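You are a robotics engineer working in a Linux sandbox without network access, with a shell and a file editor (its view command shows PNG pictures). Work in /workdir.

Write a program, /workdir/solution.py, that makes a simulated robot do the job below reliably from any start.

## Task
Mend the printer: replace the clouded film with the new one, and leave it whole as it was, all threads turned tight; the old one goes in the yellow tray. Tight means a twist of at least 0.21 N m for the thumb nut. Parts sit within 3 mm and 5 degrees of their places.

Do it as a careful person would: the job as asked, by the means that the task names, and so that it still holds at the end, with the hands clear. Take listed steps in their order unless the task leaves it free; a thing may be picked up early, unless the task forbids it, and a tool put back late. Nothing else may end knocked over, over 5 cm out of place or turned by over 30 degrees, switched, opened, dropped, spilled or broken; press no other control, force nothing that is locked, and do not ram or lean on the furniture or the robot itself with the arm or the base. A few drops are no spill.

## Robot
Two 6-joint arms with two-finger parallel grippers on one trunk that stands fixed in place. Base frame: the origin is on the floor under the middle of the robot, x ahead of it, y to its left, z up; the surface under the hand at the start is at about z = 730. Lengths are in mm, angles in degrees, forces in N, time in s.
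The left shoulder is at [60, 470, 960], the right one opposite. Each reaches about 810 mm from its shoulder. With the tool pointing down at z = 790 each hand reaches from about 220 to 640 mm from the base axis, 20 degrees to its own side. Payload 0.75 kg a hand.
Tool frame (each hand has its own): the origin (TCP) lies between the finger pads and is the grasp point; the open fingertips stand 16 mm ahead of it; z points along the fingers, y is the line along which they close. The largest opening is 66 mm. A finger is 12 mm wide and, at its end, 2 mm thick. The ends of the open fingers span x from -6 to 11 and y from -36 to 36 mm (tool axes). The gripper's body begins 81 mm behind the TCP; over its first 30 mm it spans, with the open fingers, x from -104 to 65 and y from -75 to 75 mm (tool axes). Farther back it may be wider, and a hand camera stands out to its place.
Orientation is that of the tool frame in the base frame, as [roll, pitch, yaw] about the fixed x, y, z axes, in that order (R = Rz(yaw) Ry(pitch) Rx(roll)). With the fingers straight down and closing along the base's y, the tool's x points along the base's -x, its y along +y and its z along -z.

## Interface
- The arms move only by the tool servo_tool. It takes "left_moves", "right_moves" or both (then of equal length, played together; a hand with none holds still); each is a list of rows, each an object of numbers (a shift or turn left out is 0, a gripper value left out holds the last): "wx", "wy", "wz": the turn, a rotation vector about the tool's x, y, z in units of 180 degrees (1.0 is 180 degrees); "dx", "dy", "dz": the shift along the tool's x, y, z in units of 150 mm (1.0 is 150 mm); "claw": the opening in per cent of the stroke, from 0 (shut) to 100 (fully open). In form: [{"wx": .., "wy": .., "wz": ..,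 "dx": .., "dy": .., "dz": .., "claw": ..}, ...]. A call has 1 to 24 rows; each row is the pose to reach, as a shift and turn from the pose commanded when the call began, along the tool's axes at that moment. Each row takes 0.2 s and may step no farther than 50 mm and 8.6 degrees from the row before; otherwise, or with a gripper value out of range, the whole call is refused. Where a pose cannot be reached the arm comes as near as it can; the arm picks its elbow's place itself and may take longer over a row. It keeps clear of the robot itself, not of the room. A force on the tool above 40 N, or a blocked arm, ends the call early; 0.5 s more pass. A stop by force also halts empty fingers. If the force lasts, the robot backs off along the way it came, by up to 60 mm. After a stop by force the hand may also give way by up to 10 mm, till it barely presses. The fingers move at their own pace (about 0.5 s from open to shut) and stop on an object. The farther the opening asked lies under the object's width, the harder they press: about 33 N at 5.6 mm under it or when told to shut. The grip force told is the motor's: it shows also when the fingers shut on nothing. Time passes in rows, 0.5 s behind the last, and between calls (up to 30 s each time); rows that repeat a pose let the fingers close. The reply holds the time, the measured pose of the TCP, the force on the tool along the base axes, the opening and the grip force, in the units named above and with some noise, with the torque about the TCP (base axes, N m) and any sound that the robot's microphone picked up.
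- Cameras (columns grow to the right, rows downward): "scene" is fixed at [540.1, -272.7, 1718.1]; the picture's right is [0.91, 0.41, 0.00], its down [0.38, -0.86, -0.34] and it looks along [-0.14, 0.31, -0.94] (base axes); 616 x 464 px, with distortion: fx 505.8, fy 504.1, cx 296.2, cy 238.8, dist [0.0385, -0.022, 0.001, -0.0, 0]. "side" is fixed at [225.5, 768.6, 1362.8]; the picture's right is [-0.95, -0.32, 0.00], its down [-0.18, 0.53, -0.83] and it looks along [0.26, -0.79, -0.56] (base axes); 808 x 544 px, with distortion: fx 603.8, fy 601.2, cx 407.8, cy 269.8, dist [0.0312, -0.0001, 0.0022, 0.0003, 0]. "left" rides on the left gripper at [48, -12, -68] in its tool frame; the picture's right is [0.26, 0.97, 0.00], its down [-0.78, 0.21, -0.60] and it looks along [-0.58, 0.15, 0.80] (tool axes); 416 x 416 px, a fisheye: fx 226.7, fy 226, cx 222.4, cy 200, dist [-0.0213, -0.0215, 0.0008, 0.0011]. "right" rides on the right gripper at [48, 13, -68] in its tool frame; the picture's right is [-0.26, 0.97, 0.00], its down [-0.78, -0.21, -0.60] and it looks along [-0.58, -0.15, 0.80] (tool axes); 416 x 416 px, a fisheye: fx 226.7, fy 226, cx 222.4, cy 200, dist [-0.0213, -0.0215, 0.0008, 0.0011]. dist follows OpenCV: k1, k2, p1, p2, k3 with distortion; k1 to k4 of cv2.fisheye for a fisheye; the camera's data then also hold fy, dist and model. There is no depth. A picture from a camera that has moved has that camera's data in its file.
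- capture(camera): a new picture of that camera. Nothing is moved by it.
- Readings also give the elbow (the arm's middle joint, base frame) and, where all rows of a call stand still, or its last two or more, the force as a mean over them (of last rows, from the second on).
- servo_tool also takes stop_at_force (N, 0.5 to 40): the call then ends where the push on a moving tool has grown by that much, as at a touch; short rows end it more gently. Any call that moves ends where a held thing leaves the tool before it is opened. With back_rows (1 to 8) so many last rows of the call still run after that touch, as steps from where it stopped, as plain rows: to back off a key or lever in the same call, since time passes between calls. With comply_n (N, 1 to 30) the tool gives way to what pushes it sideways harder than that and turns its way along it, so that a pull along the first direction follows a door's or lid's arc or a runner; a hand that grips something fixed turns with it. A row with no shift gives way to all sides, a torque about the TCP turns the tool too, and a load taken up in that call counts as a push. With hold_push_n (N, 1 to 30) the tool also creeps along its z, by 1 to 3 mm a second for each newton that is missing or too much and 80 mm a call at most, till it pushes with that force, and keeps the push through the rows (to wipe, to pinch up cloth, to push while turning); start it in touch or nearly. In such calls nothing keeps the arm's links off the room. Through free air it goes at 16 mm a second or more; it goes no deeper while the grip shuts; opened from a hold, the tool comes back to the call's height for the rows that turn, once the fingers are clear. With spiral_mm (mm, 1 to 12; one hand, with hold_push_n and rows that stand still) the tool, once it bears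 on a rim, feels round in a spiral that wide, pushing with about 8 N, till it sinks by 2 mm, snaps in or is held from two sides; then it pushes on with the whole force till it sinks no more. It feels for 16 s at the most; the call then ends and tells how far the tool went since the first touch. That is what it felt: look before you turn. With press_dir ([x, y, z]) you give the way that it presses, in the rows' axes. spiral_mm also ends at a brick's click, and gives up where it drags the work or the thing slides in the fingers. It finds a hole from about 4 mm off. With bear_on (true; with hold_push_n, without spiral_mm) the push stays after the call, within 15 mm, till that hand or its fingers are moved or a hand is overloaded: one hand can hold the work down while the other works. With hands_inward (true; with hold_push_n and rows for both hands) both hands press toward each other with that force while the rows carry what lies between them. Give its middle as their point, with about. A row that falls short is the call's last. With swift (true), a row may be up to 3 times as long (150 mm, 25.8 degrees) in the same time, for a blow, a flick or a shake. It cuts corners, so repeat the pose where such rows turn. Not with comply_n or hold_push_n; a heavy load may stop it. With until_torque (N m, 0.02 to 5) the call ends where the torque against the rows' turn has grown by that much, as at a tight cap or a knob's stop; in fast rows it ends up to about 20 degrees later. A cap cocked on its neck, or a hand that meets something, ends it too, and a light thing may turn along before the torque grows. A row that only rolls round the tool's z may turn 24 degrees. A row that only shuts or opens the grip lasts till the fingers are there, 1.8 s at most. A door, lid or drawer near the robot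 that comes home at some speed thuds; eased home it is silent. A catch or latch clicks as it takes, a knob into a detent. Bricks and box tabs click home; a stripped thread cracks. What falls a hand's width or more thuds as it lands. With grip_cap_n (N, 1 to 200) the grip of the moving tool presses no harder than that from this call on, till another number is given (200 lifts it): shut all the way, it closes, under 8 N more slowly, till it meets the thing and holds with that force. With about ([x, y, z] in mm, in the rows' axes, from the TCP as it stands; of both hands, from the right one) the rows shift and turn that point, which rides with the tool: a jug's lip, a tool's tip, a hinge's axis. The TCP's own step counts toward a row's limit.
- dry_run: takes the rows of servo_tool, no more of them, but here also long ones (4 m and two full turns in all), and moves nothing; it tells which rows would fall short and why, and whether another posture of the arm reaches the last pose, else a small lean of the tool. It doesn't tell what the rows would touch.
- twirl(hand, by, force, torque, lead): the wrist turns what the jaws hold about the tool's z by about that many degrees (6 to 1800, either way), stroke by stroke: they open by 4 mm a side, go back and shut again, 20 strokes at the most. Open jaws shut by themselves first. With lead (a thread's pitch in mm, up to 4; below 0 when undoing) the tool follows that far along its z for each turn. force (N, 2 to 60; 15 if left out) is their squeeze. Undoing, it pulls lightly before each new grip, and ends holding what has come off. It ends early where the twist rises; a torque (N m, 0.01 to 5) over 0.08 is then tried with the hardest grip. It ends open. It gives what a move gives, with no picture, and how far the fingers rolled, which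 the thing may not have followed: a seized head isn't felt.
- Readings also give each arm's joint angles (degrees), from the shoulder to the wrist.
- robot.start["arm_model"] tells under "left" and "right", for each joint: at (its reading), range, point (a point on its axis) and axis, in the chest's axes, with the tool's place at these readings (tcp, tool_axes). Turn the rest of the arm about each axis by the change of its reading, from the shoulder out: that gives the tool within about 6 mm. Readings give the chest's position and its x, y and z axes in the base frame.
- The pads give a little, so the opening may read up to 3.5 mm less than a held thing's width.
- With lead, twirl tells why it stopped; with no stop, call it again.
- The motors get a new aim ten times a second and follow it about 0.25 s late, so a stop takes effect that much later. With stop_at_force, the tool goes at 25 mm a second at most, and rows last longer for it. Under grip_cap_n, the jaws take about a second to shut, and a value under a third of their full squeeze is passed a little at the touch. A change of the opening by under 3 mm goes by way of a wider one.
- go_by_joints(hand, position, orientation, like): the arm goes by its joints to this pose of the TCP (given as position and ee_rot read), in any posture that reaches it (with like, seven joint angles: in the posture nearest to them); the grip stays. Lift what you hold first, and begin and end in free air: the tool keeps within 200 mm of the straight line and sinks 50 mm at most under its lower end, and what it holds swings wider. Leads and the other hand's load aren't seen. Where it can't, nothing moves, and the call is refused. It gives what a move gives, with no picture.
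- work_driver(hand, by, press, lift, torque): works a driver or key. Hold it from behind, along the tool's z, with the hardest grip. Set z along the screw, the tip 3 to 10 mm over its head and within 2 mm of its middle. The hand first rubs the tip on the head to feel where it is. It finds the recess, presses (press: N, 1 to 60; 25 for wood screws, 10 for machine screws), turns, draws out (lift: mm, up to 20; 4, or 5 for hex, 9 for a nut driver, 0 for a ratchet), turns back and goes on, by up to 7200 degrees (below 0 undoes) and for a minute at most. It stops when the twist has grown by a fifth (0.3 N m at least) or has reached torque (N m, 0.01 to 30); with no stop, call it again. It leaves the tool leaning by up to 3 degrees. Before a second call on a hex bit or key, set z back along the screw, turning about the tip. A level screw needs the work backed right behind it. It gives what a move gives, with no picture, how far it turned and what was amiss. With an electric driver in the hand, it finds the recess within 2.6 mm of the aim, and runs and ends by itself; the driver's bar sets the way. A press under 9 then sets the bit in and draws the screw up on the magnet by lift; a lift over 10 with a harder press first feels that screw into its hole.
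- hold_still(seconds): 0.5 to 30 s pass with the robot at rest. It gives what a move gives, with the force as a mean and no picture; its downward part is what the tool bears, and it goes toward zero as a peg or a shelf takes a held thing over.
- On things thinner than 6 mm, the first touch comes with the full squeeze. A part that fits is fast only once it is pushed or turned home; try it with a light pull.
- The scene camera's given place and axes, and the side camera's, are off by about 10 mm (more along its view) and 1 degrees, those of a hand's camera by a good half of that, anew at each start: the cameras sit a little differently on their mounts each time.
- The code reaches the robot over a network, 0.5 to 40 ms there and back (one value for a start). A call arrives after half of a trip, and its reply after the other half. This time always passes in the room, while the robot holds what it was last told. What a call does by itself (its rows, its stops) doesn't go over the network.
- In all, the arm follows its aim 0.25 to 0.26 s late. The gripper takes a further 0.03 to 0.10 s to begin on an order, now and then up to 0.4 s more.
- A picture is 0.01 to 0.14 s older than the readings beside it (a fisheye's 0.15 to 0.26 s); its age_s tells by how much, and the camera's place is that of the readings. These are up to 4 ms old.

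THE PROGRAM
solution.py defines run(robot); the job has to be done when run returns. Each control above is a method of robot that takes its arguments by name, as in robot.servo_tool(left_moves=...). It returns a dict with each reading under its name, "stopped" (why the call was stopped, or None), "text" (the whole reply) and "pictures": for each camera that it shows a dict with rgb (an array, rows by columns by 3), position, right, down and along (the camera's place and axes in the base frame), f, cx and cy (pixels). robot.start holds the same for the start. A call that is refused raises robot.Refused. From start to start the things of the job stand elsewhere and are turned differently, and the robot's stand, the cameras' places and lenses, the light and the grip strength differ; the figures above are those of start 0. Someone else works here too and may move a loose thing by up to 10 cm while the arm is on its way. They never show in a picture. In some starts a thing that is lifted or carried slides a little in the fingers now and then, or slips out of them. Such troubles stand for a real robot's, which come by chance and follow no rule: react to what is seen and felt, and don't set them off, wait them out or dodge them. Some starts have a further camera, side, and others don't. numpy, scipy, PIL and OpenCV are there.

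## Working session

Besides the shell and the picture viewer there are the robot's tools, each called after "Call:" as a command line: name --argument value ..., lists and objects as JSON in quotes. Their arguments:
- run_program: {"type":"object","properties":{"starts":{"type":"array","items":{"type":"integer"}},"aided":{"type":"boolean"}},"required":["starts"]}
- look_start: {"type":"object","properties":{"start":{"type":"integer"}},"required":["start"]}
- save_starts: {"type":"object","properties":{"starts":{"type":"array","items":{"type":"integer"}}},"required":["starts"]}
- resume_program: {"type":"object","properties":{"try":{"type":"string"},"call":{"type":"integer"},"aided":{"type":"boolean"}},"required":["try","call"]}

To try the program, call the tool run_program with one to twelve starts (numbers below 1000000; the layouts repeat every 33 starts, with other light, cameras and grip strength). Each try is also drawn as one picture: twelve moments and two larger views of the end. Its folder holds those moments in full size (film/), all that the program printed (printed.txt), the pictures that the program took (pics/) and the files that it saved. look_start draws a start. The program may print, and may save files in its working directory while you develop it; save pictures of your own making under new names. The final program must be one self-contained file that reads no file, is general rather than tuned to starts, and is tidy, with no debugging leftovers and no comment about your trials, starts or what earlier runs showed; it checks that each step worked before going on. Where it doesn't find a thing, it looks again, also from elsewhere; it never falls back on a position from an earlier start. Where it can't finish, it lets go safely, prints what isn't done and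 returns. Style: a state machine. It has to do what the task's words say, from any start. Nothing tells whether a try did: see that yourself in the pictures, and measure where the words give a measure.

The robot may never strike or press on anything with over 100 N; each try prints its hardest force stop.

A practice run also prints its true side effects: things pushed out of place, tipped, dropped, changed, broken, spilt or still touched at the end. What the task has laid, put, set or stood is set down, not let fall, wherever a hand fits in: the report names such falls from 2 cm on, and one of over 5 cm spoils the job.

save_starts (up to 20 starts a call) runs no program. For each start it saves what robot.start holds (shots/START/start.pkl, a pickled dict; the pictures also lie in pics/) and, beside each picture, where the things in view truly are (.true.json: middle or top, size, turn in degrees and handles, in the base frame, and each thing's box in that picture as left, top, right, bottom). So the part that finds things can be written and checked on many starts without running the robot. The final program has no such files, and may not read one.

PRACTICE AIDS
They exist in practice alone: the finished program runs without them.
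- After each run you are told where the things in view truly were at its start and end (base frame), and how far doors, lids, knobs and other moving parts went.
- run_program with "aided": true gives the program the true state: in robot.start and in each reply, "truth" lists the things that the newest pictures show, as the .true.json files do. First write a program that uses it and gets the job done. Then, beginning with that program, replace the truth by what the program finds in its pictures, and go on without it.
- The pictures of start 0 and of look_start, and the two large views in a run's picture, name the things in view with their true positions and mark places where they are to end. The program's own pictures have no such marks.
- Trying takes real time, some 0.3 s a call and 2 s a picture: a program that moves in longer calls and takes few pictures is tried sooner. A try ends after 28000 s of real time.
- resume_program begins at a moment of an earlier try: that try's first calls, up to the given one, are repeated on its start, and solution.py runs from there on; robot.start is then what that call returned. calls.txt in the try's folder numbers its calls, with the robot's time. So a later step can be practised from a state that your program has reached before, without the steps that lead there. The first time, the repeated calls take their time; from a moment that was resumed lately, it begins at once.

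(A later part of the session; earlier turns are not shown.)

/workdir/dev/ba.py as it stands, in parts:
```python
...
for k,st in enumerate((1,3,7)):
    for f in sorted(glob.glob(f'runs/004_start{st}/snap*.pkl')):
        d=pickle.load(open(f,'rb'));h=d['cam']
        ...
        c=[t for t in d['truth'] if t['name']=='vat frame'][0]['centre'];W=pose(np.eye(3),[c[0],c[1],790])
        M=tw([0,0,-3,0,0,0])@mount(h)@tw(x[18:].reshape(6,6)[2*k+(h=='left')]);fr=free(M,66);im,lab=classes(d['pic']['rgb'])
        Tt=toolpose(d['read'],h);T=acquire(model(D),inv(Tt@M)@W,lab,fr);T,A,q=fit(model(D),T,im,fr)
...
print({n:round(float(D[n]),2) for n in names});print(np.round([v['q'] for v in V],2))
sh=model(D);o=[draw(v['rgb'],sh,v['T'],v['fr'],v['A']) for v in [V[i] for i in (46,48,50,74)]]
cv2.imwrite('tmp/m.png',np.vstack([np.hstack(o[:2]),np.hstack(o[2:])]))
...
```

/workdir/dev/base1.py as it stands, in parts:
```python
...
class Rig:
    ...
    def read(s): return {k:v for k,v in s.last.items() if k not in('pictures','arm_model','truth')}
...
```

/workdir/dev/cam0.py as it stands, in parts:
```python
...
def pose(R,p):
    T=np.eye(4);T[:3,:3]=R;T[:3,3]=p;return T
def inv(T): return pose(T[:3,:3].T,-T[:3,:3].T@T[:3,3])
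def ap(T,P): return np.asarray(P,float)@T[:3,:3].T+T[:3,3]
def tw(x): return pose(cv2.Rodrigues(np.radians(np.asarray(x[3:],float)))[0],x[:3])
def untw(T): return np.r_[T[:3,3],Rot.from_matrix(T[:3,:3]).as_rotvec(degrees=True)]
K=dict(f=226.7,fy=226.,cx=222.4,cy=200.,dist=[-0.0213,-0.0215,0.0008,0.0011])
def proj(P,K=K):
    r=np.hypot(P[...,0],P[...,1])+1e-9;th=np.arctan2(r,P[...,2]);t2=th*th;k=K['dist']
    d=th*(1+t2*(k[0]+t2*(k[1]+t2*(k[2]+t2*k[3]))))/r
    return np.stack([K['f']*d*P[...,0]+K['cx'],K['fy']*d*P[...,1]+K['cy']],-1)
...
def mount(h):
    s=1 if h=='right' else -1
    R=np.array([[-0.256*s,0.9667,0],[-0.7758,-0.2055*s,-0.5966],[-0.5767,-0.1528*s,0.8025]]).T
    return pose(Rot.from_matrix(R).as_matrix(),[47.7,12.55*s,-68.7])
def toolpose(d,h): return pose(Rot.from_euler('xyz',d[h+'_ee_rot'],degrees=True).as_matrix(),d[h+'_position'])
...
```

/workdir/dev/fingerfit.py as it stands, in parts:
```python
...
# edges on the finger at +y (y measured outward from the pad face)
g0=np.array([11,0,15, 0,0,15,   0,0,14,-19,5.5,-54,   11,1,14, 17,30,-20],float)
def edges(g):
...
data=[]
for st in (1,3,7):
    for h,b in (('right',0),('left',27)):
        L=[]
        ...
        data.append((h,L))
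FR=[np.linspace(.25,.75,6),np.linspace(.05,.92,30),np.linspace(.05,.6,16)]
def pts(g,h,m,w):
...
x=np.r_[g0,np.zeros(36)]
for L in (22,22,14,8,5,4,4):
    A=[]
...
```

Call:
run_program --starts '[5,15,19]' --aided true

```text
start 5: the program ran to its end; ended at 272 s after 244 calls; force stops 0; side effects: none; picture: runs/005_start5/film.png
truly, at the start (base frame, mm): new film middle [277.0, -194.0, 740.0], turned -110.0 degrees; vat frame middle [383.0, 25.0, 809.0], turned -90.0 degrees; thumb nut middle [383.0, 111.0, 832.0], turned -90.0 degrees; thumb nut middle [383.0, -61.0, 832.0], turned -90.0 degrees; clouded film middle [373.0, 25.0, 800.0], turned -90.0 degrees; yellow tray top [355.0, 275.0, 734.0], turned -90.0 degrees; small printer middle [405.0, 25.0, 837.0], turned -90.0 degrees; yellow tray middle [355.0, 275.0, 742.0], turned -90.0 degrees; vat film leaflet middle [660.0, 206.0, 863.0], turned -101.0 degrees
truly, at the end (base frame, mm): new film middle [277.0, -194.0, 740.0], turned -110.0 degrees; vat frame middle [383.0, 25.0, 809.0], turned -90.0 degrees; thumb nut middle [383.0, 111.0, 832.0], turned -90.0 degrees; thumb nut middle [383.0, -61.0, 832.0], turned -90.0 degrees; clouded film middle [373.0, 25.0, 800.0], turned -90.0 degrees; yellow tray top [355.0, 275.0, 734.0], turned -90.0 degrees; yellow tray middle [355.0, 275.0, 742.0], turned -90.0 degrees; printed van middle [285.0, 565.0, 739.0], turned 10.0 degrees; deckhouse middle [410.0, -548.0, 747.0], turned -95.0 degrees; ballast block middle [330.0, -575.0, 739.0], turned -82.0 degrees; towing bollard middle [495.0, -505.0, 743.0], turned -98.0 degrees; brown parts box right front ear middle [246.0, 666.0, 731.0], turned to -0.0 degrees (shut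 90.0, open 0.0); towing winch middle [500.0, -585.0, 744.0], turned -80.0 degrees; brown parts box right lid wing middle [499.0, 677.0, 731.0], turned to 0.0 degrees (shut 90.0, open 0.0); vat film leaflet middle [660.0, 206.0, 863.0], turned -101.0 degrees; small printer middle [405.0, 25.0, 837.0], turned -90.0 degrees
truly, parts that move: brown parts box right side turns from 90 (shut) to 0 (open) degrees: 0 at the start, 0 to 0 on the way, 0 at the end; brown parts box right back ear turns from 90 (shut) to 0 (open) degrees: 0 at the start, 0 to 0 on the way, 0 at the end; brown parts box right front ear turns from 90 (shut) to 0 (open) degrees: -0 at the start, -0 to -0 on the way, -0 at the end; brown parts box right lid wing turns from 90 (shut) to 0 (open) degrees: 0 at the start, 0 to 0 on the way, 0 at the end
left hand would fall short: row 2 (row 2: the arm is stretched; short by 169.0 mm and 0.0 degrees; no clear posture reaches the last pose from here)

start 15: the program ran to its end; ended at 268 s after 244 calls; force stops 0; side effects: none; picture: runs/005_start15/film.png
truly, at the start (base frame, mm): new film middle [309.0, -314.0, 740.0], turned 130.0 degrees; vat frame middle [383.0, -25.0, 809.0], turned -90.0 degrees; thumb nut middle [383.0, 61.0, 832.0], turned -90.0 degrees; thumb nut middle [383.0, -111.0, 832.0], turned -90.0 degrees; clouded film middle [373.0, -25.0, 800.0], turned -90.0 degrees; yellow tray top [355.0, 225.0, 734.0], turned -90.0 degrees; yellow tray middle [355.0, 225.0, 742.0], turned -90.0 degrees; small printer middle [405.0, -25.0, 837.0], turned -90.0 degrees; vat film leaflet middle [658.0, 213.0, 863.0], turned -100.0 degrees; sealed resin bottle middle [740.0, -250.0, 822.0], turned -98.0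 degrees; towing bollard middle [495.0, -555.0, 743.0], turned -98.0 degrees
truly, at the end (base frame, mm): new film middle [309.0, -314.0, 740.0], turned 130.0 degrees; vat frame middle [383.0, -25.0, 809.0], turned -90.0 degrees; thumb nut middle [383.0, 61.0, 832.0], turned -90.0 degrees; thumb nut middle [383.0, -111.0, 832.0], turned -90.0 degrees; clouded film middle [373.0, -25.0, 800.0], turned -90.0 degrees; yellow tray top [355.0, 225.0, 734.0], turned -90.0 degrees; yellow tray middle [355.0, 225.0, 742.0], turned -90.0 degrees; printed van middle [285.0, 515.0, 739.0], turned 10.0 degrees; magnet tin middle [405.0, 510.0, 738.0], turned -98.0 degrees; deckhouse middle [410.0, -598.0, 747.0], turned -95.0 degrees; ballast block middle [330.0, -625.0, 739.0], turned -82.0 degrees; towing bollard middle [495.0, -555.0, 743.0], turned -98.0 degrees; brown parts box right side middle [333.0, 616.0, 731.0], turned to 0.0 degrees (shut 90.0, open 0.0); towing winch middle [500.0, -635.0, 744.0], turned -80.0 degrees; brown parts box right back ear middle [417.0, 616.0, 731.0], turned to 0.0 degrees (shut 90.0, open 0.0); brown parts box right front ear middle [246.0, 616.0, 731.0], turned to -0.0 degrees (shut 90.0, open 0.0)
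truly, parts that move: brown parts box right side turns from 90 (shut) to 0 (open) degrees: 0 at the start, 0 to 0 on the way, 0 at the end; brown parts box right front ear turns from 90 (shut) to 0 (open) degrees: -0 at the start, -0 to -0 on the way, -0 at the end; brown parts box right back ear turns from 90 (shut) to 0 (open) degrees: 0 at the start, 0 to 0 on the way, 0 at the end; brown parts box right lid wing turns from 90 (shut) to 0 (open) degrees: 0 at the start, 0 to 0 on the way, 0 at the end
left hand would fall short: row 2 (row 2: the arm is stretched; short by 177.0 mm and 0.0 degrees; no clear posture reaches the last pose from here)

start 19: the program ran to its end; ended at 275 s after 244 calls; force stops 0; side effects: none; picture: runs/005_start19/film.png
truly, at the start (base frame, mm): new film middle [332.0, -214.0, 740.0], turned 11.0 degrees; vat frame middle [383.0, -25.0, 809.0], turned -90.0 degrees; thumb nut middle [383.0, 61.0, 832.0], turned -90.0 degrees; thumb nut middle [383.0, -111.0, 832.0], turned -90.0 degrees; clouded film middle [373.0, -25.0, 800.0], turned -90.0 degrees; yellow tray top [355.0, 225.0, 734.0], turned -90.0 degrees; yellow tray middle [355.0, 225.0, 742.0], turned -90.0 degrees; small printer middle [405.0, -25.0, 837.0], turned -90.0 degrees; vat film leaflet middle [680.0, 272.0, 863.0], turned -91.0 degrees
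truly, at the end (base frame, mm): new film middle [332.0, -214.0, 740.0], turned 11.0 degrees; vat frame middle [383.0, -25.0, 809.0], turned -90.0 degrees; thumb nut middle [383.0, 61.0, 832.0], turned -90.0 degrees; thumb nut middle [383.0, -111.0, 832.0], turned -90.0 degrees; clouded film middle [373.0, -25.0, 800.0], turned -90.0 degrees; yellow tray top [355.0, 225.0, 734.0], turned -90.0 degrees; yellow tray middle [355.0, 225.0, 742.0], turned -90.0 degrees; printed van middle [285.0, 515.0, 739.0], turned 10.0 degrees; magnet tin middle [405.0, 510.0, 738.0], turned -98.0 degrees; deckhouse middle [410.0, -598.0, 747.0], turned -95.0 degrees; ballast block middle [330.0, -625.0, 739.0], turned -82.0 degrees; towing bollard middle [495.0, -555.0, 743.0], turned -98.0 degrees; brown parts box right side middle [333.0, 616.0, 731.0], turned to 0.0 degrees (shut 90.0, open 0.0); brown parts box right back ear middle [417.0, 616.0, 731.0], turned to 0.0 degrees (shut 90.0, open 0.0); towing winch middle [500.0, -635.0, 744.0], turned -80.0 degrees; brown parts box right front ear middle [247.0, 616.0, 731.0], turned to -0.0 degrees (shut 90.0, open 0.0)
truly, parts that move: brown parts box right side turns from 90 (shut) to 0 (open) degrees: 0 at the start, 0 to 0 on the way, 0 at the end; brown parts box right back ear turns from 90 (shut) to 0 (open) degrees: 0 at the start, 0 to 0 on the way, 0 at the end; brown parts box right front ear turns from 90 (shut) to 0 (open) degrees: -0 at the start, -0 to -0 on the way, -0 at the end; brown parts box right lid wing turns from 90 (shut) to 0 (open) degrees: 0 at the start, 0 to 0 on the way, 0 at the end
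left hand would fall short: row 2 (row 2: the arm is stretched; short by 177.0 mm and 0.0 degrees; no clear posture reaches the last pose from here)
```

```bash
cd /workdir; export OMP_NUM_THREADS=1 OPENBLAS_NUM_THREADS=1; cat >> dev/cam0.py <<'E'
def rz(a): return tw([0,0,0,0,0,a])
def ry(a): return tw([0,0,0,0,a,0])
def rx(a): return tw([0,0,0,a,0,0])
def tr(*p): return pose(np.eye(3),p)
def fk(h,q):
    s=1 if h=='right' else -1
    return tr(60,-470*s,960)@rz(s*q[0])@ry(q[1])@tr(59.55,0,300)@ry(q[2])@tr(0,0,300)@rz(s*q[3])@ry(q[4])@rz(s*q[5])@tr(0,0,199.7)
def Q(r,h): return np.delete(np.array(r[h+'_joint angles']),2)
def jac(h,q):
    T=fk(h,q);return np.array([np.r_[(fk(h,q+d*.01)-T)[:3,3],untw(fk(h,q+d*.01)@inv(T))[3:]]*100 for d in np.eye(6)]).T
def ikn(h,T,q):
    for i in range(5):
        A=fk(h,q);q=q+np.linalg.solve(jac(h,q),np.r_[(T-A)[:3,3],untw(T@inv(A))[3:]])
    return q
def jt(r,h):
    J=jac(h,Q(r,h));return (J[:3].T@r[h+'_contact_force'])*57.3/1000+J[3:].T@r[h+'_torque']
E
cat > tmp/t.py <<'E'
import sys;sys.path.insert(0,'dev')
from cam0 import *
for st in (5,15,19):
  L=pickle.load(open(f'runs/005_start{st}/log.pkl','rb'))
  for h in ('right','left'):
    A=[];B=[]
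    for n,tag,cmd,r in L:
        if not tag.startswith(h): continue
        q=Q(r,h);qc=ikn(h,cmd[h],q);A.append(qc-q);B.append(jt(r,h))
        if st==15 and h=='right' and tag!=h: print(tag[5:7],cmd[h][:3,3],np.array(r[h+'_position'])-cmd[h][:3,3],np.round(qc-q,1),np.round(B[-1],1))
    A=np.array(A);B=np.array(B);F=[np.polyfit(A[:,j],B[:,j],1) for j in range(6)]
    print(st,h,'k',np.array(F)[:,0],'b',np.array(F)[:,1],'res',np.array([np.std(B[:,j]-np.polyval(F[j],A[:,j])) for j in range(6)]));print('   band',np.percentile(A,10,axis=0),np.percentile(A,90,axis=0))
E
python3 tmp/t.py | tr -s ' '
```

```text
5 right k [-1.34 -0.15 -6.18 0.03 5.26 -0.11] b [-0.01 0.39 0.2 -0.07 0.61 0.01] res [0.43 1.87 2.56 0.16 1.84 0.03]
 band [-0.24 -1.27 -0.54 -0.1 -0.38 -0.21] [0.1 0.59 0.59 0.4 0.24 0.37]
5 left k [-0.21 -0.51 -8.11 0.2 3.62 -0.06] b [ 0.04 0.25 0.64 -0.09 0.04 0. ] res [0.39 1.67 1.82 0.17 1.6 0.04]
 band [-0.16 -1.07 -0.51 -0.35 -0.29 -0.25] [0.2 0.59 0.46 0.3 0.39 0.36]
sw [333. -75. 900.] [ 0.6 -1.6 3.2] [ 0.1 0.5 -0.1 0.4 -0.1 -0. ] [ 0.4 -0.1 2.1 0.1 1.6 -0. ]
sw [333. -75. 903.] [ 0.6 -1.7 0.6] [ 0.1 0.3 -0.3 0.4 0.1 -0. ] [ 0.4 1.9 5.7 0.1 3.2 -0. ]
sw [333. -75. 906.] [ 0.5 -2.3 -1.1] [ 0.1 0.1 -0.3 0.4 0. -0. ] [0.3 2.5 5.6 0.1 2.9 0. ]
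sw [333. -75. 909.] [ 0.7 -1.8 -1.7] [ 0.1 -0.1 -0.2 0.4 -0. -0. ] [-0.2 2.9 5.7 -0.1 2.7 0. ]
sw [333. -75. 912.] [ 1. -1.5 -3.2] [ 0.1 -0.3 -0.2 0.4 0.1 -0. ] [-0.3 1.8 3.1 -0.2 1.3 -0.1]
sw [333. -75. 915.] [ 0.4 -2.3 -5. ] [ 0.1 -0.4 -0.3 0.4 0.1 -0. ] [-0.5 2.7 4.4 -0.3 1.8 -0. ]
sw [333. -75. 912.] [ 0.4 -2.1 -1.8] [ 0.1 -0.3 -0. 0.4 -0.4 -0. ] [-0.5 0.4 0.6 -0.3 0.6 -0. ]
sw [333. -75. 909.] [ 1.1 -0.8 1.2] [-0. -0.1 0.3 0.4 -0.5 -0. ] [-0.1 -1. -1.2 -0.1 -0.1 0. ]
sw [333. -75. 906.] [1.8 0.2 2.8] [-0. 0.1 0.4 0.4 -0.3 -0. ] [-0.2 -2.2 -3. -0.1 -1. -0. ]
sw [333. -75. 903.] [2. 0.6 5.3] [-0. 0.3 0.6 0.4 -0.6 -0. ] [-0.1 -2.3 -1.7 -0.1 0.1 -0. ]
sw [333. -75. 900.] [2. 0.8 6.3] [-0. 0.5 0.5 0.4 -0.3 -0. ] [ 0.3 -2.7 -2.3 0.1 -0.3 -0. ]
sw [333. -75. 897.] [1.7 0.9 6.4] [-0. 0.5 0.5 0.4 -0.3 -0. ] [ 0.1 -2.9 -2.4 -0. -0.2 0. ]
sw [333. -75. 894.] [2. 1. 7.6] [-0. 0.5 0.6 0.4 -0.6 -0. ] [ 0.1 -2.6 -2.3 0. -0.2 0. ]
sw [333. -75. 891.] [1.9 0.7 7.7] [-0. 0.6 0.5 0.4 -0.5 -0. ] [ 0. -2.8 -2.6 -0. -0.4 0. ]
sw [333. -75. 888.] [1.8 0.8 7. ] [-0. 0.5 0.6 0.4 -0.6 -0. ] [ 0.7 -2.3 -1.4 0.2 0.3 0. ]
sw [333. -75. 885.] [2.1 1.3 7.7] [-0. 0.5 0.7 0.4 -0.6 -0. ] [ 0.1 -2.9 -2.7 0. -0.5 -0. ]
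sw [333. -75. 888.] [2.1 1.2 4.4] [-0. 0.3 0.4 0.4 -0.1 -0. ] [-0.3 -1.3 -0.2 -0.2 0.4 -0. ]
sw [333. -75. 891.] [1.5 0.2 1.3] [-0. 0.1 0.2 0.4 0.1 -0. ] [-0.1 0.9 3.6 -0.1 2. -0. ]
sw [333. -75. 894.] [ 0.7 -1.1 -1.5] [-0. -0.2 -0.1 0.4 0. -0. ] [ 0.3 1.9 4.2 0.1 2. -0. ]
sw [333. -75. 897.] [ 0.1 -1.7 -3.8] [-0. -0.3 -0.2 0.4 0.1 -0. ] [-0. 2.6 5. -0. 2.3 0. ]
sw [333. -75. 900.] [ 0.5 -1.4 -5. ] [-0. -0.5 -0.1 0.4 0.1 -0. ] [-0.4 2.5 4.7 -0.1 2.1 0. ]
sw [333. -75. 900.] [ 0.6 -1.2 -4.8] [-0. -0.5 -0.1 0.4 0.1 -0. ] [-0.1 2.4 4.5 -0.1 2. -0. ]
sw [334.2 -75. 900. ] [-0.5 -1.1 -4.6] [-0.2 -0.4 -0.2 0.4 0.2 -0.2] [-0.4 2.5 4.3 -0.2 1.9 0. ]
sw [335.4 -75. 900. ] [-1.1 -1.4 -4. ] [-0.2 -0.3 -0.4 0.4 0.2 -0.2] [0.3 2.2 4.5 0.1 2.2 0. ]
sw [336.6 -75. 900. ] [-0.6 -1. -2. ] [-0.1 -0.2 -0.2 0.4 -0.1 -0.2] [ 0.2 2.5 5.3 0.1 2.6 -0. ]
sw [337.8 -75. 900. ] [-0.8 -1.2 -1.5] [-0.1 -0. -0.3 0.4 0. -0.2] [ 0. 1.8 5.1 -0. 2.9 0. ]
sw [339. -75. 900.] [-0.6 -1. -0.2] [-0.1 0.1 -0.2 0.4 0. -0.2] [0.1 2.3 5.6 0. 3. 0. ]
sw [337.8 -75. 900. ] [ 0.8 -0.8 0. ] [-0. -0. -0. 0.4 -0.1 -0.1] [0.3 2. 4.7 0.1 2.4 0. ]
sw [336.6 -75. 900. ] [ 2. -0.7 0.1] [ 0.1 -0.2 0.3 0.4 -0.2 -0. ] [-0.2 1.3 3.8 -0.1 2.1 -0. ]
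sw [335.4 -75. 900. ] [ 2.7 -0.1 0.2] [ 0.1 -0.3 0.5 0.4 -0.2 0.1] [-0.3 0.3 1.3 -0.1 0.7 -0. ]
sw [334.2 -75. 900. ] [3.4 0. 0.1] [ 0.2 -0.4 0.8 0.3 -0.3 0.2] [-0.3 -1.8 -3.3 -0.2 -1.7 -0.1]
sw [333. -75. 900.] [ 2.8 -0.6 -1.7] [ 0.2 -0.5 0.6 0.3 -0.4 0.3] [-0.7 -2. -4.2 -0.3 -2.1 -0.1]
sw [331.8 -75. 900. ] [ 1.2 -0.9 -3.7] [ 0.1 -0.7 0.4 0.3 -0.4 0.1] [ 0.1 -1.7 -4.5 -0. -2.5 -0.1]
sw [330.6 -75. 900. ] [ 1.8 -1.5 -5. ] [ 0.2 -0.8 0.4 0.3 -0.3 0.2] [ 0.2 -1.6 -4.6 -0. -2.5 -0. ]
sw [329.4 -75. 900. ] [ 1.3 -1.4 -5.8] [ 0.1 -0.9 0.4 0.3 -0.4 0.1] [-0.2 -0.8 -4.3 -0.1 -2.6 -0.1]
sw [328.2 -75. 900. ] [ 1.6 -1. -6.4] [ 0.1 -1.1 0.4 0.3 -0.3 0.1] [-0.3 -1.2 -4.6 -0.2 -2.6 -0. ]
sw [327. -75. 900.] [ 1.8 -1.3 -7.7] [ 0.1 -1.2 0.5 0.3 -0.3 0.1] [-0.8 -1.1 -5. -0.3 -3. -0. ]
sw [328.2 -75. 900. ] [ 0.5 -1.4 -7.7] [ 0. -1. 0.1 0.3 -0.2 0. ] [ 0.3 0.2 -1.8 0.1 -1.4 -0. ]
sw [329.4 -75. 900. ] [-0.7 -1.4 -7.6] [-0.1 -0.8 -0.1 0.3 -0.1 -0.1] [0. 1.7 1.1 0. 0.1 0. ]
sw [330.6 -75. 900. ] [-1.3 -1.7 -7.4] [-0.1 -0.7 -0.3 0.3 -0. -0.2] [0.4 2.4 3.6 0.2 1.4 0. ]
sw [331.8 -75. 900. ] [-1.5 -1.9 -6.7] [-0.1 -0.6 -0.4 0.3 0.1 -0.1] [0.3 2.8 4.1 0.1 1.6 0. ]
sw [333. -75. 900.] [-1.5 -0.9 -4.9] [-0.2 -0.4 -0.3 0.3 0.1 -0.2] [0.1 2.6 4.7 0. 2. 0. ]
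sw [333. -75. 900.] [-1.4 -0.8 -4.7] [-0.2 -0.4 -0.2 0.3 0.1 -0.2] [0.1 2.5 4.2 0.1 1.8 0. ]
sw [333. -73.8 900. ] [-0.8 -1.5 -3.9] [-0.2 -0.3 -0.3 0.3 0.2 -0.2] [-0.2 2.8 5.2 -0.1 2.4 0. ]
sw [333. -72.6 900. ] [-0.5 -1.9 -2.6] [-0.1 -0.1 -0.4 0.3 0. -0.1] [0.3 2.7 5.4 0.1 2.6 0. ]
sw [333. -71.4 900. ] [ 0.3 -1.8 -0.9] [-0. 0.1 -0.4 0.3 0.1 -0. ] [-0.4 2.4 5.5 -0.1 2.8 0. ]
sw [333. -70.2 900. ] [ 1.4 -1.8 1.6] [ 0.1 0.3 -0.2 0.3 -0.1 0.1] [ 0.1 2.3 5.8 0. 3.1 -0. ]
sw [333. -69. 900.] [ 1.6 -1.9 2.6] [ 0.2 0.4 -0.2 0.3 0. 0.2] [-0.2 1.6 6. -0.1 3.6 -0. ]
sw [333. -70.2 900. ] [ 1.6 -0.6 2.7] [ 0.1 0.2 0.2 0.3 -0.2 0.1] [-0.1 1. 3.4 -0. 1.9 -0. ]
sw [333. -71.4 900. ] [1.4 0.3 2.2] [-0. 0. 0.4 0.3 -0.3 -0. ] [-0. -1.9 -3.1 -0.1 -1.4 -0. ]
sw [333. -72.6 900. ] [0.5 0.4 0.5] [-0.1 -0.2 0.4 0.3 -0.5 -0.1] [ 0.1 -1.8 -2.9 0.1 -1.2 0. ]
sw [333. -73.8 900. ] [ 0.6 0.7 -0.9] [-0.2 -0.4 0.6 0.3 -0.4 -0.2] [ 0.3 -1.8 -3.6 0.1 -1.7 0. ]
sw [333. -75. 900.] [ 0.2 0.5 -1.8] [-0.1 -0.5 0.6 0.3 -0.5 -0.1] [-0. -1.8 -4.1 -0. -2.1 0. ]
sw [333. -76.2 900. ] [-0.2 0.4 -3.7] [-0.2 -0.7 0.5 0.3 -0.5 -0.2] [ 0.4 -1.5 -4.5 0.1 -2.4 0. ]
sw [333. -77.4 900. ] [ 0.2 0.5 -4.6] [-0.1 -0.9 0.7 0.3 -0.6 -0.2] [ 0.7 -1.7 -4.7 0.3 -2.5 0. ]
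sw [333. -78.6 900. ] [-0.4 0. -6.9] [-0.2 -1.1 0.5 0.3 -0.5 -0.2] [-0.1 -0.9 -4.9 -0. -3. 0. ]
sw [333. -79.8 900. ] [-0.3 0.6 -7.4] [-0.2 -1.3 0.6 0.3 -0.5 -0.3] [ 0.4 -0.8 -5. 0.2 -3.1 0. ]
sw [333. -81. 900.] [ 0. -0.1 -8.9] [-0.2 -1.5 0.6 0.3 -0.6 -0.2] [ 0.2 -1. -5.8 0.1 -3.7 0. ]
sw [333. -79.8 900. ] [ 0. -1.3 -8.8] [-0.1 -1.3 0.3 0.3 -0.4 -0.1] [ 0.1 0.7 -1.7 0. -1.5 0. ]
sw [333. -78.6 900. ] [ 0. -2.4 -8.7] [ 0. -1. 0. 0.3 -0.3 0. ] [ 0.4 0.5 -0.9 0.1 -0.6 -0. ]
sw [333. -77.4 900. ] [ 0.1 -3.5 -8.4] [ 0.1 -0.8 -0.3 0.3 -0.2 0.1] [-0.4 1.7 1.3 -0.2 0.3 -0.1]
sw [333. -76.2 900. ] [ 0.5 -3. -6.9] [ 0.2 -0.6 -0.3 0.3 -0.1 0.2] [-0. 2.8 4.3 -0. 1.8 -0. ]
sw [333. -75. 900.] [ 0.9 -2.6 -5. ] [ 0.2 -0.4 -0.3 0.3 0.1 0.2] [-0.3 2.5 4.2 -0.2 1.8 -0. ]
ho [333. -75. 900.] [ 1. -2. -4.1] [ 0.1 -0.4 -0.1 0.3 -0. 0.2] [-0.5 1.7 2.8 -0.2 1.2 -0. ]
ho [333. -75. 900.] [ 1. -1.4 -3.5] [ 0.1 -0.4 -0. 0.3 -0. 0.2] [ 0.3 0.9 1.9 0.1 0.8 -0. ]
ho [333. -75. 900.] [ 1.1 -1.1 -3.1] [ 0.1 -0.4 0.1 0.3 -0.1 0.2] [-0.6 0.8 1.2 -0.3 0.4 -0. ]
15 right k [-1.74 -0.35 -8.34 -0.54 5.3 -0.08] b [ 0. 0.32 1.14 0.12 1.2 -0.01] res [0.42 1.76 2.2 0.18 1.69 0.03]
 band [-0.28 -1.25 -0.33 0.29 -0.54 -0.5 ] [0.14 0.49 0.6 0.4 0.09 0.15]
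15 left k [-1.36 0.14 -8.15 0.33 6.43 -0.07] b [ 0.02 0.42 2.32 -0.06 2.05 -0.01] res [0.34 2.21 2.34 0.19 1.92 0.04]
 band [-0.21 -1.19 -0.34 -0.04 -0.57 -0.25] [0.13 0.48 0.77 0.2 0.03 0.17]
19 right k [-1.35 0.05 -7.54 0.17 4.93 -0.09] b [-0.05 0.5 1.35 -0.08 1.24 -0.01] res [0.4 1.98 2.28 0.19 1.95 0.03]
 band [-0.28 -1.28 -0.41 -0. -0.53 -0.33] [0.1 0.36 0.74 0.4 0.02 0.08]
19 left k [ 0.01 0.1 -7.97 0.34 1.61 -0.03] b [ 0.15 0.35 2.54 -0.1 0.77 -0. ] res [0.44 2.05 2.92 0.17 2.65 0.04]
 band [-0.23 -1.39 -0.23 -0.21 -0.57 -0.33] [0.17 0.32 0.81 0.3 0.08 0.19]
```

```bash
cd /workdir; export OMP_NUM_THREADS=1 OPENBLAS_NUM_THREADS=1; python3 - <<'E'
s=open('dev/fingerfit.py').read()
s=s.replace("g0=np.array([11,0,15, 0,0,15,   0,0,14,-19,5.5,-54,   11,1,14, 17,30,-20],float)","g0=np.array([7,0,16, -4,0,16,   -3,0.4,11,-27,7.1,-54,   9.2,4,11, 16.2,18.7,-23],float)")
s=s.replace("for st in (1,3,7):\n    for h,b in (('right',0),('left',27)):","for st in (5,15,19):\n    for h,b in (('right',0),('left',26)):").replace("runs/004_","runs/005_").replace("np.linspace(.05,.6,16)","np.linspace(.0,.9,20)").replace("(22,22,14,8,5,4,4)","(22,22,14,8,5,5)")
open('dev/fingerfit.py','w').write(s)
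s=open('dev/ba.py').read()
s=s.replace("(1,3,7)","(5,15,19)").replace("runs/004_","runs/005_").replace("tw([0,0,-3,0,0,0])@","").replace("(46,48,50,74)","(42,43,47,67)")
open('dev/ba.py','w').write(s)
E
python3 dev/fingerfit.py; python3 dev/ba.py | grep -A9 fx;  python3 dev/kin0.py | grep -v read-fk
```

```text
22 0.18366419154769553 1.898217971077185 2248
22 0.08649746399689252 0.14208816129124 2309
14 0.08575324446289079 0.14986451132076542 2310
8 0.08703363692594906 0.1628125299496278 2310
5 0.08950718553756333 0.20393521346493268 2310
5 0.0887736567633512 0.2175103847027917 2310
[[  7.    -0.31  17.55  -4.     0.32  12.44]
 [ -1.26   0.43  11.   -24.8    7.01 -54.  ]
 [ 11.16   4.24  11.    18.    19.1  -23.  ]]
right [4.19 3.97 1.92 0.09 0.1  0.03] [ 42.44  15.49 -69.52]
left [-0.05  0.12 -6.06 -0.29 -0.13  0.02] [ 51.09 -13.5  -73.64]
right [-5.84 -7.48  7.29  0.75  0.26  0.14] [ 50.79   7.33 -58.39]
left [ 5.43  3.   -3.07  0.06  0.42  0.29] [ 48.53  -7.16 -72.95]
right [-1.72 -0.22 -1.92 -0.3  -0.23 -0.69] [ 49.42  11.22 -70.11]
left [-2.1  -0.86  3.97 -0.12  0.67 -0.21] [ 45.54 -14.15 -65.  ]
{'fx': 46.71, 'fy': 73.84, 'ix': 38.69, 'iy': 64.4, 'ear': 13.83, 'wx': 37.76, 'wy': 63.69, 'cz': 0.77, 'tab': 16.56, 'tabin': 48.67, 't0': 92.51, 't1': 111.18, 'ty': 21.53, 'nr': 13.85, 'dx0': 70.63, 'dx1': 114.13, 'dy': 103.71, 'bx0': 70.78, 'bx1': 116.58, 'by': 105.72, 'tz': 154.26, 'px': 47.96, 'py': 97.84, 'tab0': 67.71, 'tabz': 18.91, 'n0': 35.84, 'n1': 51.13, 'bz': -58.85, 'ft': 30.81}
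[0.82 0.93 0.82 0.83 0.9  0.8  0.83 0.86 0.63 0.88 0.86 0.88 0.87 0.88 0.87 0.82 0.69 0.75 0.88 0.88 0.8  0.83 0.83 0.82 0.85 0.78 0.8  0.85 0.67 0.9  0.92 0.79 0.95 0.89 0.93 0.83 0.78 0.78 0.86
 0.86 0.84 0.88 0.85 0.83 0.85 0.8  0.84 0.8  0.68 0.9  0.93 0.95 0.94 0.9  0.88 0.79 0.75 0.73 0.88 0.89 0.84 0.87 0.83 0.81 0.9  0.79 0.85 0.85 0.7  0.91 0.89 0.75 0.91 0.9  0.91 0.8  0.76 0.69
 0.88 0.89 0.84 0.87 0.83 0.82 0.91 0.81 0.82 0.83 0.67 0.91 0.92 0.85 0.9  0.91 0.93 0.86 0.71 0.34 0.87 0.89 0.84 0.89 0.85 0.79 0.88 0.84 0.84 0.86 0.68 0.94 0.95 0.84 0.94 0.95 0.89 0.86 0.73
 0.8  0.88 0.88]
    true-read [ 0.86 -4.86 -0.29  0.66 -2.64 -2.12] [1.51 1.69 1.25 0.43 0.21 0.34]
    true-read [ 1.64 -2.61 -0.06  0.27  1.43  1.78] [1.27 1.53 0.9  0.51 0.43 0.31]
    true-read [ 0.46 -0.51 -1.19 -0.55  0.09  6.55] [0.64 1.03 1.12 0.78 0.91 0.23]
    true-read [ 5.79 -5.08 -4.47 -3.64 -1.65 -1.21] [2.34 1.4  1.63 0.58 0.92 0.53]
    true-read [ 0.44 -6.48 -2.02  1.   -4.16 -0.54] [2.19 2.12 1.5  0.7  0.47 0.68]
    true-read [ 3.25 -2.1  -4.35 -3.14 -2.12  6.26] [1.87 1.24 1.29 0.43 0.64 0.33]
0 gauge [-1.75  0.43 -0.31] res [0.79 0.91 1.02 0.2  0.15 0.13]
[[ 1.36 -0.03  0.1  -2.49 -1.17  0.14]
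 [-0.84  0.13 -0.27  1.72  0.94 -3.06]
 [ 0.04 -0.13  0.4   0.23 -0.58  6.68]
 [ 0.61  1.23 -1.1  -3.8   1.75  3.24]
 [ 2.    0.07  0.35 -4.18 -1.89  2.72]
 [ 0.9   0.9  -0.58 -3.39  0.81 -4.24]]
1 gauge [-1.72  0.67 -0.29] res [0.79 0.85 0.94 0.21 0.15 0.13]
[[ 1.36 -0.06  0.1  -2.51 -1.15  0.14  0.1   0.1  -0.21]
 [-0.83  0.1  -0.23  1.71  0.93 -3.06 -0.03  0.79  0.37]
 [ 0.05 -0.22  0.43  0.2  -0.59  6.7   0.72  0.2   0.22]
 [ 0.6   1.2  -1.13 -3.8   1.75  3.23 -0.29  0.03  0.87]
 [ 2.    0.02  0.37 -4.2  -1.88  2.73  0.15  0.2  -0.2 ]
 [ 0.9   0.88 -0.58 -3.41  0.81 -4.23  0.22  0.15  0.6 ]]
2 gauge [-1.64  0.47 -0.3 ] res [0.73 0.76 0.91 0.2  0.15 0.12]
[[ 1.2  -0.05  0.01 -2.49 -1.06 -0.03  0.11  0.1  -0.13 -0.99 -0.7  -0.63]
 [-0.69  0.14 -0.28  1.7   0.94 -2.9  -0.01  0.41  0.28  0.99 -0.86 -0.05]
 [-0.05 -0.12  0.24  0.23 -0.49  6.58  0.65  0.12  0.23 -0.85 -0.08 -0.34]
 [ 0.57  0.79 -0.31 -3.78  1.41  3.19 -0.11  0.34  0.59  1.67  2.16  0.41]
 [ 1.78  0.08  0.14 -4.16 -1.72  2.49  0.15  0.1  -0.07 -1.65 -0.71 -0.87]
 [ 0.89  0.63 -0.06 -3.41  0.58 -4.22  0.31  0.27  0.37  1.09  1.36  0.35]]
3 gauge [-1.39  0.31 -0.25] res [0.72 0.7  0.9  0.19 0.14 0.11]
[[ 1.17 -0.09 -0.   -2.58 -1.   -0.01  0.18  0.26 -0.03 -1.5  -0.93 -0.95 -0.41 -0.2   0.29  0.1   0.04  0.01]
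 [-0.65  0.15 -0.3   1.62  0.97 -1.43  0.03  0.6   0.26  1.14 -0.88 -0.49 -0.14 -0.   -0.27 -0.1   0.06 -1.42]
 [-0.06 -0.11  0.21  0.11 -0.39  3.32  0.76  0.21  0.29 -0.82 -0.71 -0.26  0.09  0.38  0.21  0.15  0.02 -3.31]
 [ 0.6   0.67 -0.   -3.72  1.32  1.61 -0.09  0.42  0.45  2.78  2.98  0.46 -0.3  -0.29 -0.32  0.03 -0.19  1.61]
 [ 1.74  0.03  0.11 -4.18 -1.67  1.23  0.18  0.09  0.05 -2.2  -0.97 -0.89 -0.38 -0.    0.69 -0.01 -0.05 -1.23]
 [ 0.84  0.55  0.16 -3.37  0.48 -2.15  0.33  0.44  0.31  1.32  2.09  0.23 -0.25  0.03 -0.28  0.01 -0.11 -2.14]]
```

```bash
cd /workdir; export OMP_NUM_THREADS=1 OPENBLAS_NUM_THREADS=1; cat > tmp/t.py <<'E'
import sys;sys.path.insert(0,'dev')
from cam0 import *
for st in (5,15,19):
  L=pickle.load(open(f'runs/005_start{st}/log.pkl','rb'))
  for h in ('right','left'):
    A=[];B=[];q0=None;S=[];FF=[];JJ=[]
    for n,tag,cmd,r in L:
        q=ikn(h,toolpose(r,h),Q(r,h))
        if tag.startswith(h) and q0 is not None: A.append(ikn(h,cmd[h],q)-q);B.append(q-q0);S.append('sweep' in tag)
        q0=q
    A=np.array(A);B=np.array(B);S=np.array(S)
    print(st,h,' | '.join('%.2f(%.2f) %.2f(%.2f)'%(np.median(A[B[:,j]<-.6,j]),A[B[:,j]<-.6,j].std(),np.median(A[B[:,j]>.6,j]),A[B[:,j]>.6,j].std()) for j in range(6)))
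E
python3 tmp/t.py
cat > dev/fmask.py <<'E'
import sys;sys.path.insert(0,'dev')
from vis0 import *
x=pickle.load(open('tmp/finger.pkl','rb'));V=[]
for k,st in enumerate((5,15,19)):
    for h,b in (('right',0),('left',26)):
        for i in (0,2,3,5):
            d=pickle.load(open(f'runs/005_start{st}/snap{b+i:03d}.pkl','rb'));g=d['pic']['rgb'].mean(2)
            M=tw([-1.7,0,.4,0,-.3,0])@mount(h)@tw(x[18:].reshape(6,6)[2*k+(h=='left')]);th=np.percentile(g,80)*.55
            ok=(np.hypot(xx-K['cx'],yy-K['cy'])<222)&(yy>95)&(yy<385)
            dark=((g<th)&ok).astype(np.uint8);n,l,s,_=cv2.connectedComponentsWithStats(dark);dark=(s[l,4]>3000)&(dark>0)
            V.append((inv(M),d['read'][h+'_gripper_width'],dark,ok&~dark,d['pic']['rgb']))
S=np.array([[16,-6,6,0,2],[-23,-16,16,4,19],[-33,-19,20,5,27],[-40,-22,22,5.5,42],[-60,-27,24,7,46],[-90,-27,24,9,46]],float)
f=np.linspace(0,1,6)[:,None,None,None]
def mask(S,Ti,w):
    m=np.zeros((416,416),np.uint8);C=np.array([[[a,b+w/2,s[0]] for a in s[1:3] for b in s[3:]] for s in S])
    for s in (-1,1):
        for i in range(len(S)-1):
            P=ap(Ti,C[i:i+2].reshape(-1,3)*[1,s,1]);Q=(P[:,None]*f+P[None]*(1-f)).reshape(-1,3);Q=Q[Q[:,2]>3]
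            cv2.fillConvexPoly(m,cv2.convexHull(np.round(proj(Q)).astype(np.int32)),1)
    return m>0
def cost(S): return sum(12*(d&~m).sum()+(b&m).sum() for Ti,w,d,b,_ in V for m in [mask(S,Ti,w)])
c=cost(S)
for st in (4,4,2,2,1,1,.5):
    for i in range(len(S)):
        for j in range(5):
            if (i,j)==(0,0): continue
            for sg in (1,-1):
                S2=S.copy();S2[i,j]+=sg*st;c2=cost(S2)
                if c2<c-30: S,c=S2,c2;break
print(c,S.tolist())
o=[]
for Ti,w,d,b,rgb in V[8:16]:
    im=rgb[...,::-1].copy();cv2.drawContours(im,cv2.findContours(mask(S,Ti,w).astype(np.uint8),1,1)[0],-1,(255,0,255));cv2.circle(im,(222,200),228,(0,255,0));o.append(im)
cv2.imwrite('tmp/m.png',np.vstack([np.hstack(o[:4]),np.hstack(o[4:])]))
E
time python3 dev/fmask.py
```

```text
5 right -0.17(0.23) 0.09(0.07) | -1.41(0.50) 0.65(0.12) | -0.30(0.24) 0.15(0.37) | 0.12(0.18) 0.21(0.31) | -0.14(0.33) 0.20(0.13) | -0.20(0.28) 0.08(0.27)
5 left -0.13(0.13) 0.21(0.14) | -1.35(0.46) 0.40(0.19) | -0.09(0.33) 0.40(0.17) | -0.19(0.37) 0.26(0.39) | -0.27(0.26) 0.29(0.17) | -0.21(0.25) 0.28(0.27)
15 right -0.20(0.18) -0.02(0.23) | -1.32(0.33) 0.56(0.19) | -0.41(0.27) 0.32(0.19) | 0.39(0.25) 0.37(0.29) | -0.32(0.18) 0.09(0.16) | -0.45(0.29) -0.11(0.28)
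15 left -0.20(0.13) 0.07(0.13) | -1.34(0.38) 0.56(0.12) | -0.34(0.23) 0.59(0.26) | 0.12(0.25) 0.07(0.28) | -0.30(0.24) 0.10(0.20) | -0.12(0.17) 0.07(0.20)
19 right -0.07(0.16) 0.00(0.12) | -1.31(0.44) 0.51(0.18) | -0.57(0.34) 0.45(0.30) | 0.27(0.30) 0.26(0.31) | -0.22(0.21) 0.13(0.22) | -0.21(0.24) -0.03(0.23)
19 left -0.24(0.04) 0.14(0.17) | -1.45(0.39) 0.53(0.10) | -0.29(0.21) 0.41(0.18) | -0.21(0.24) 0.29(0.13) | -0.29(0.27) 0.04(0.24) | -0.21(0.17) 0.28(0.21)
100908 [[16.0, -0.5, 8.5, 0.0, 2.5], [-25.0, -15.5, 16.0, 4.0, 22.5], [-36.0, -19.0, 20.0, 5.0, 23.0], [-40.5, -21.0, 24.0, 5.5, 40.5], [-54.5, -25.0, 22.5, 7.0, 31.5], [-77.0, -15.0, 12.0, 8.5, 31.5]]
real	0m8.022s
user	0m7.843s
sys	0m0.128s
```

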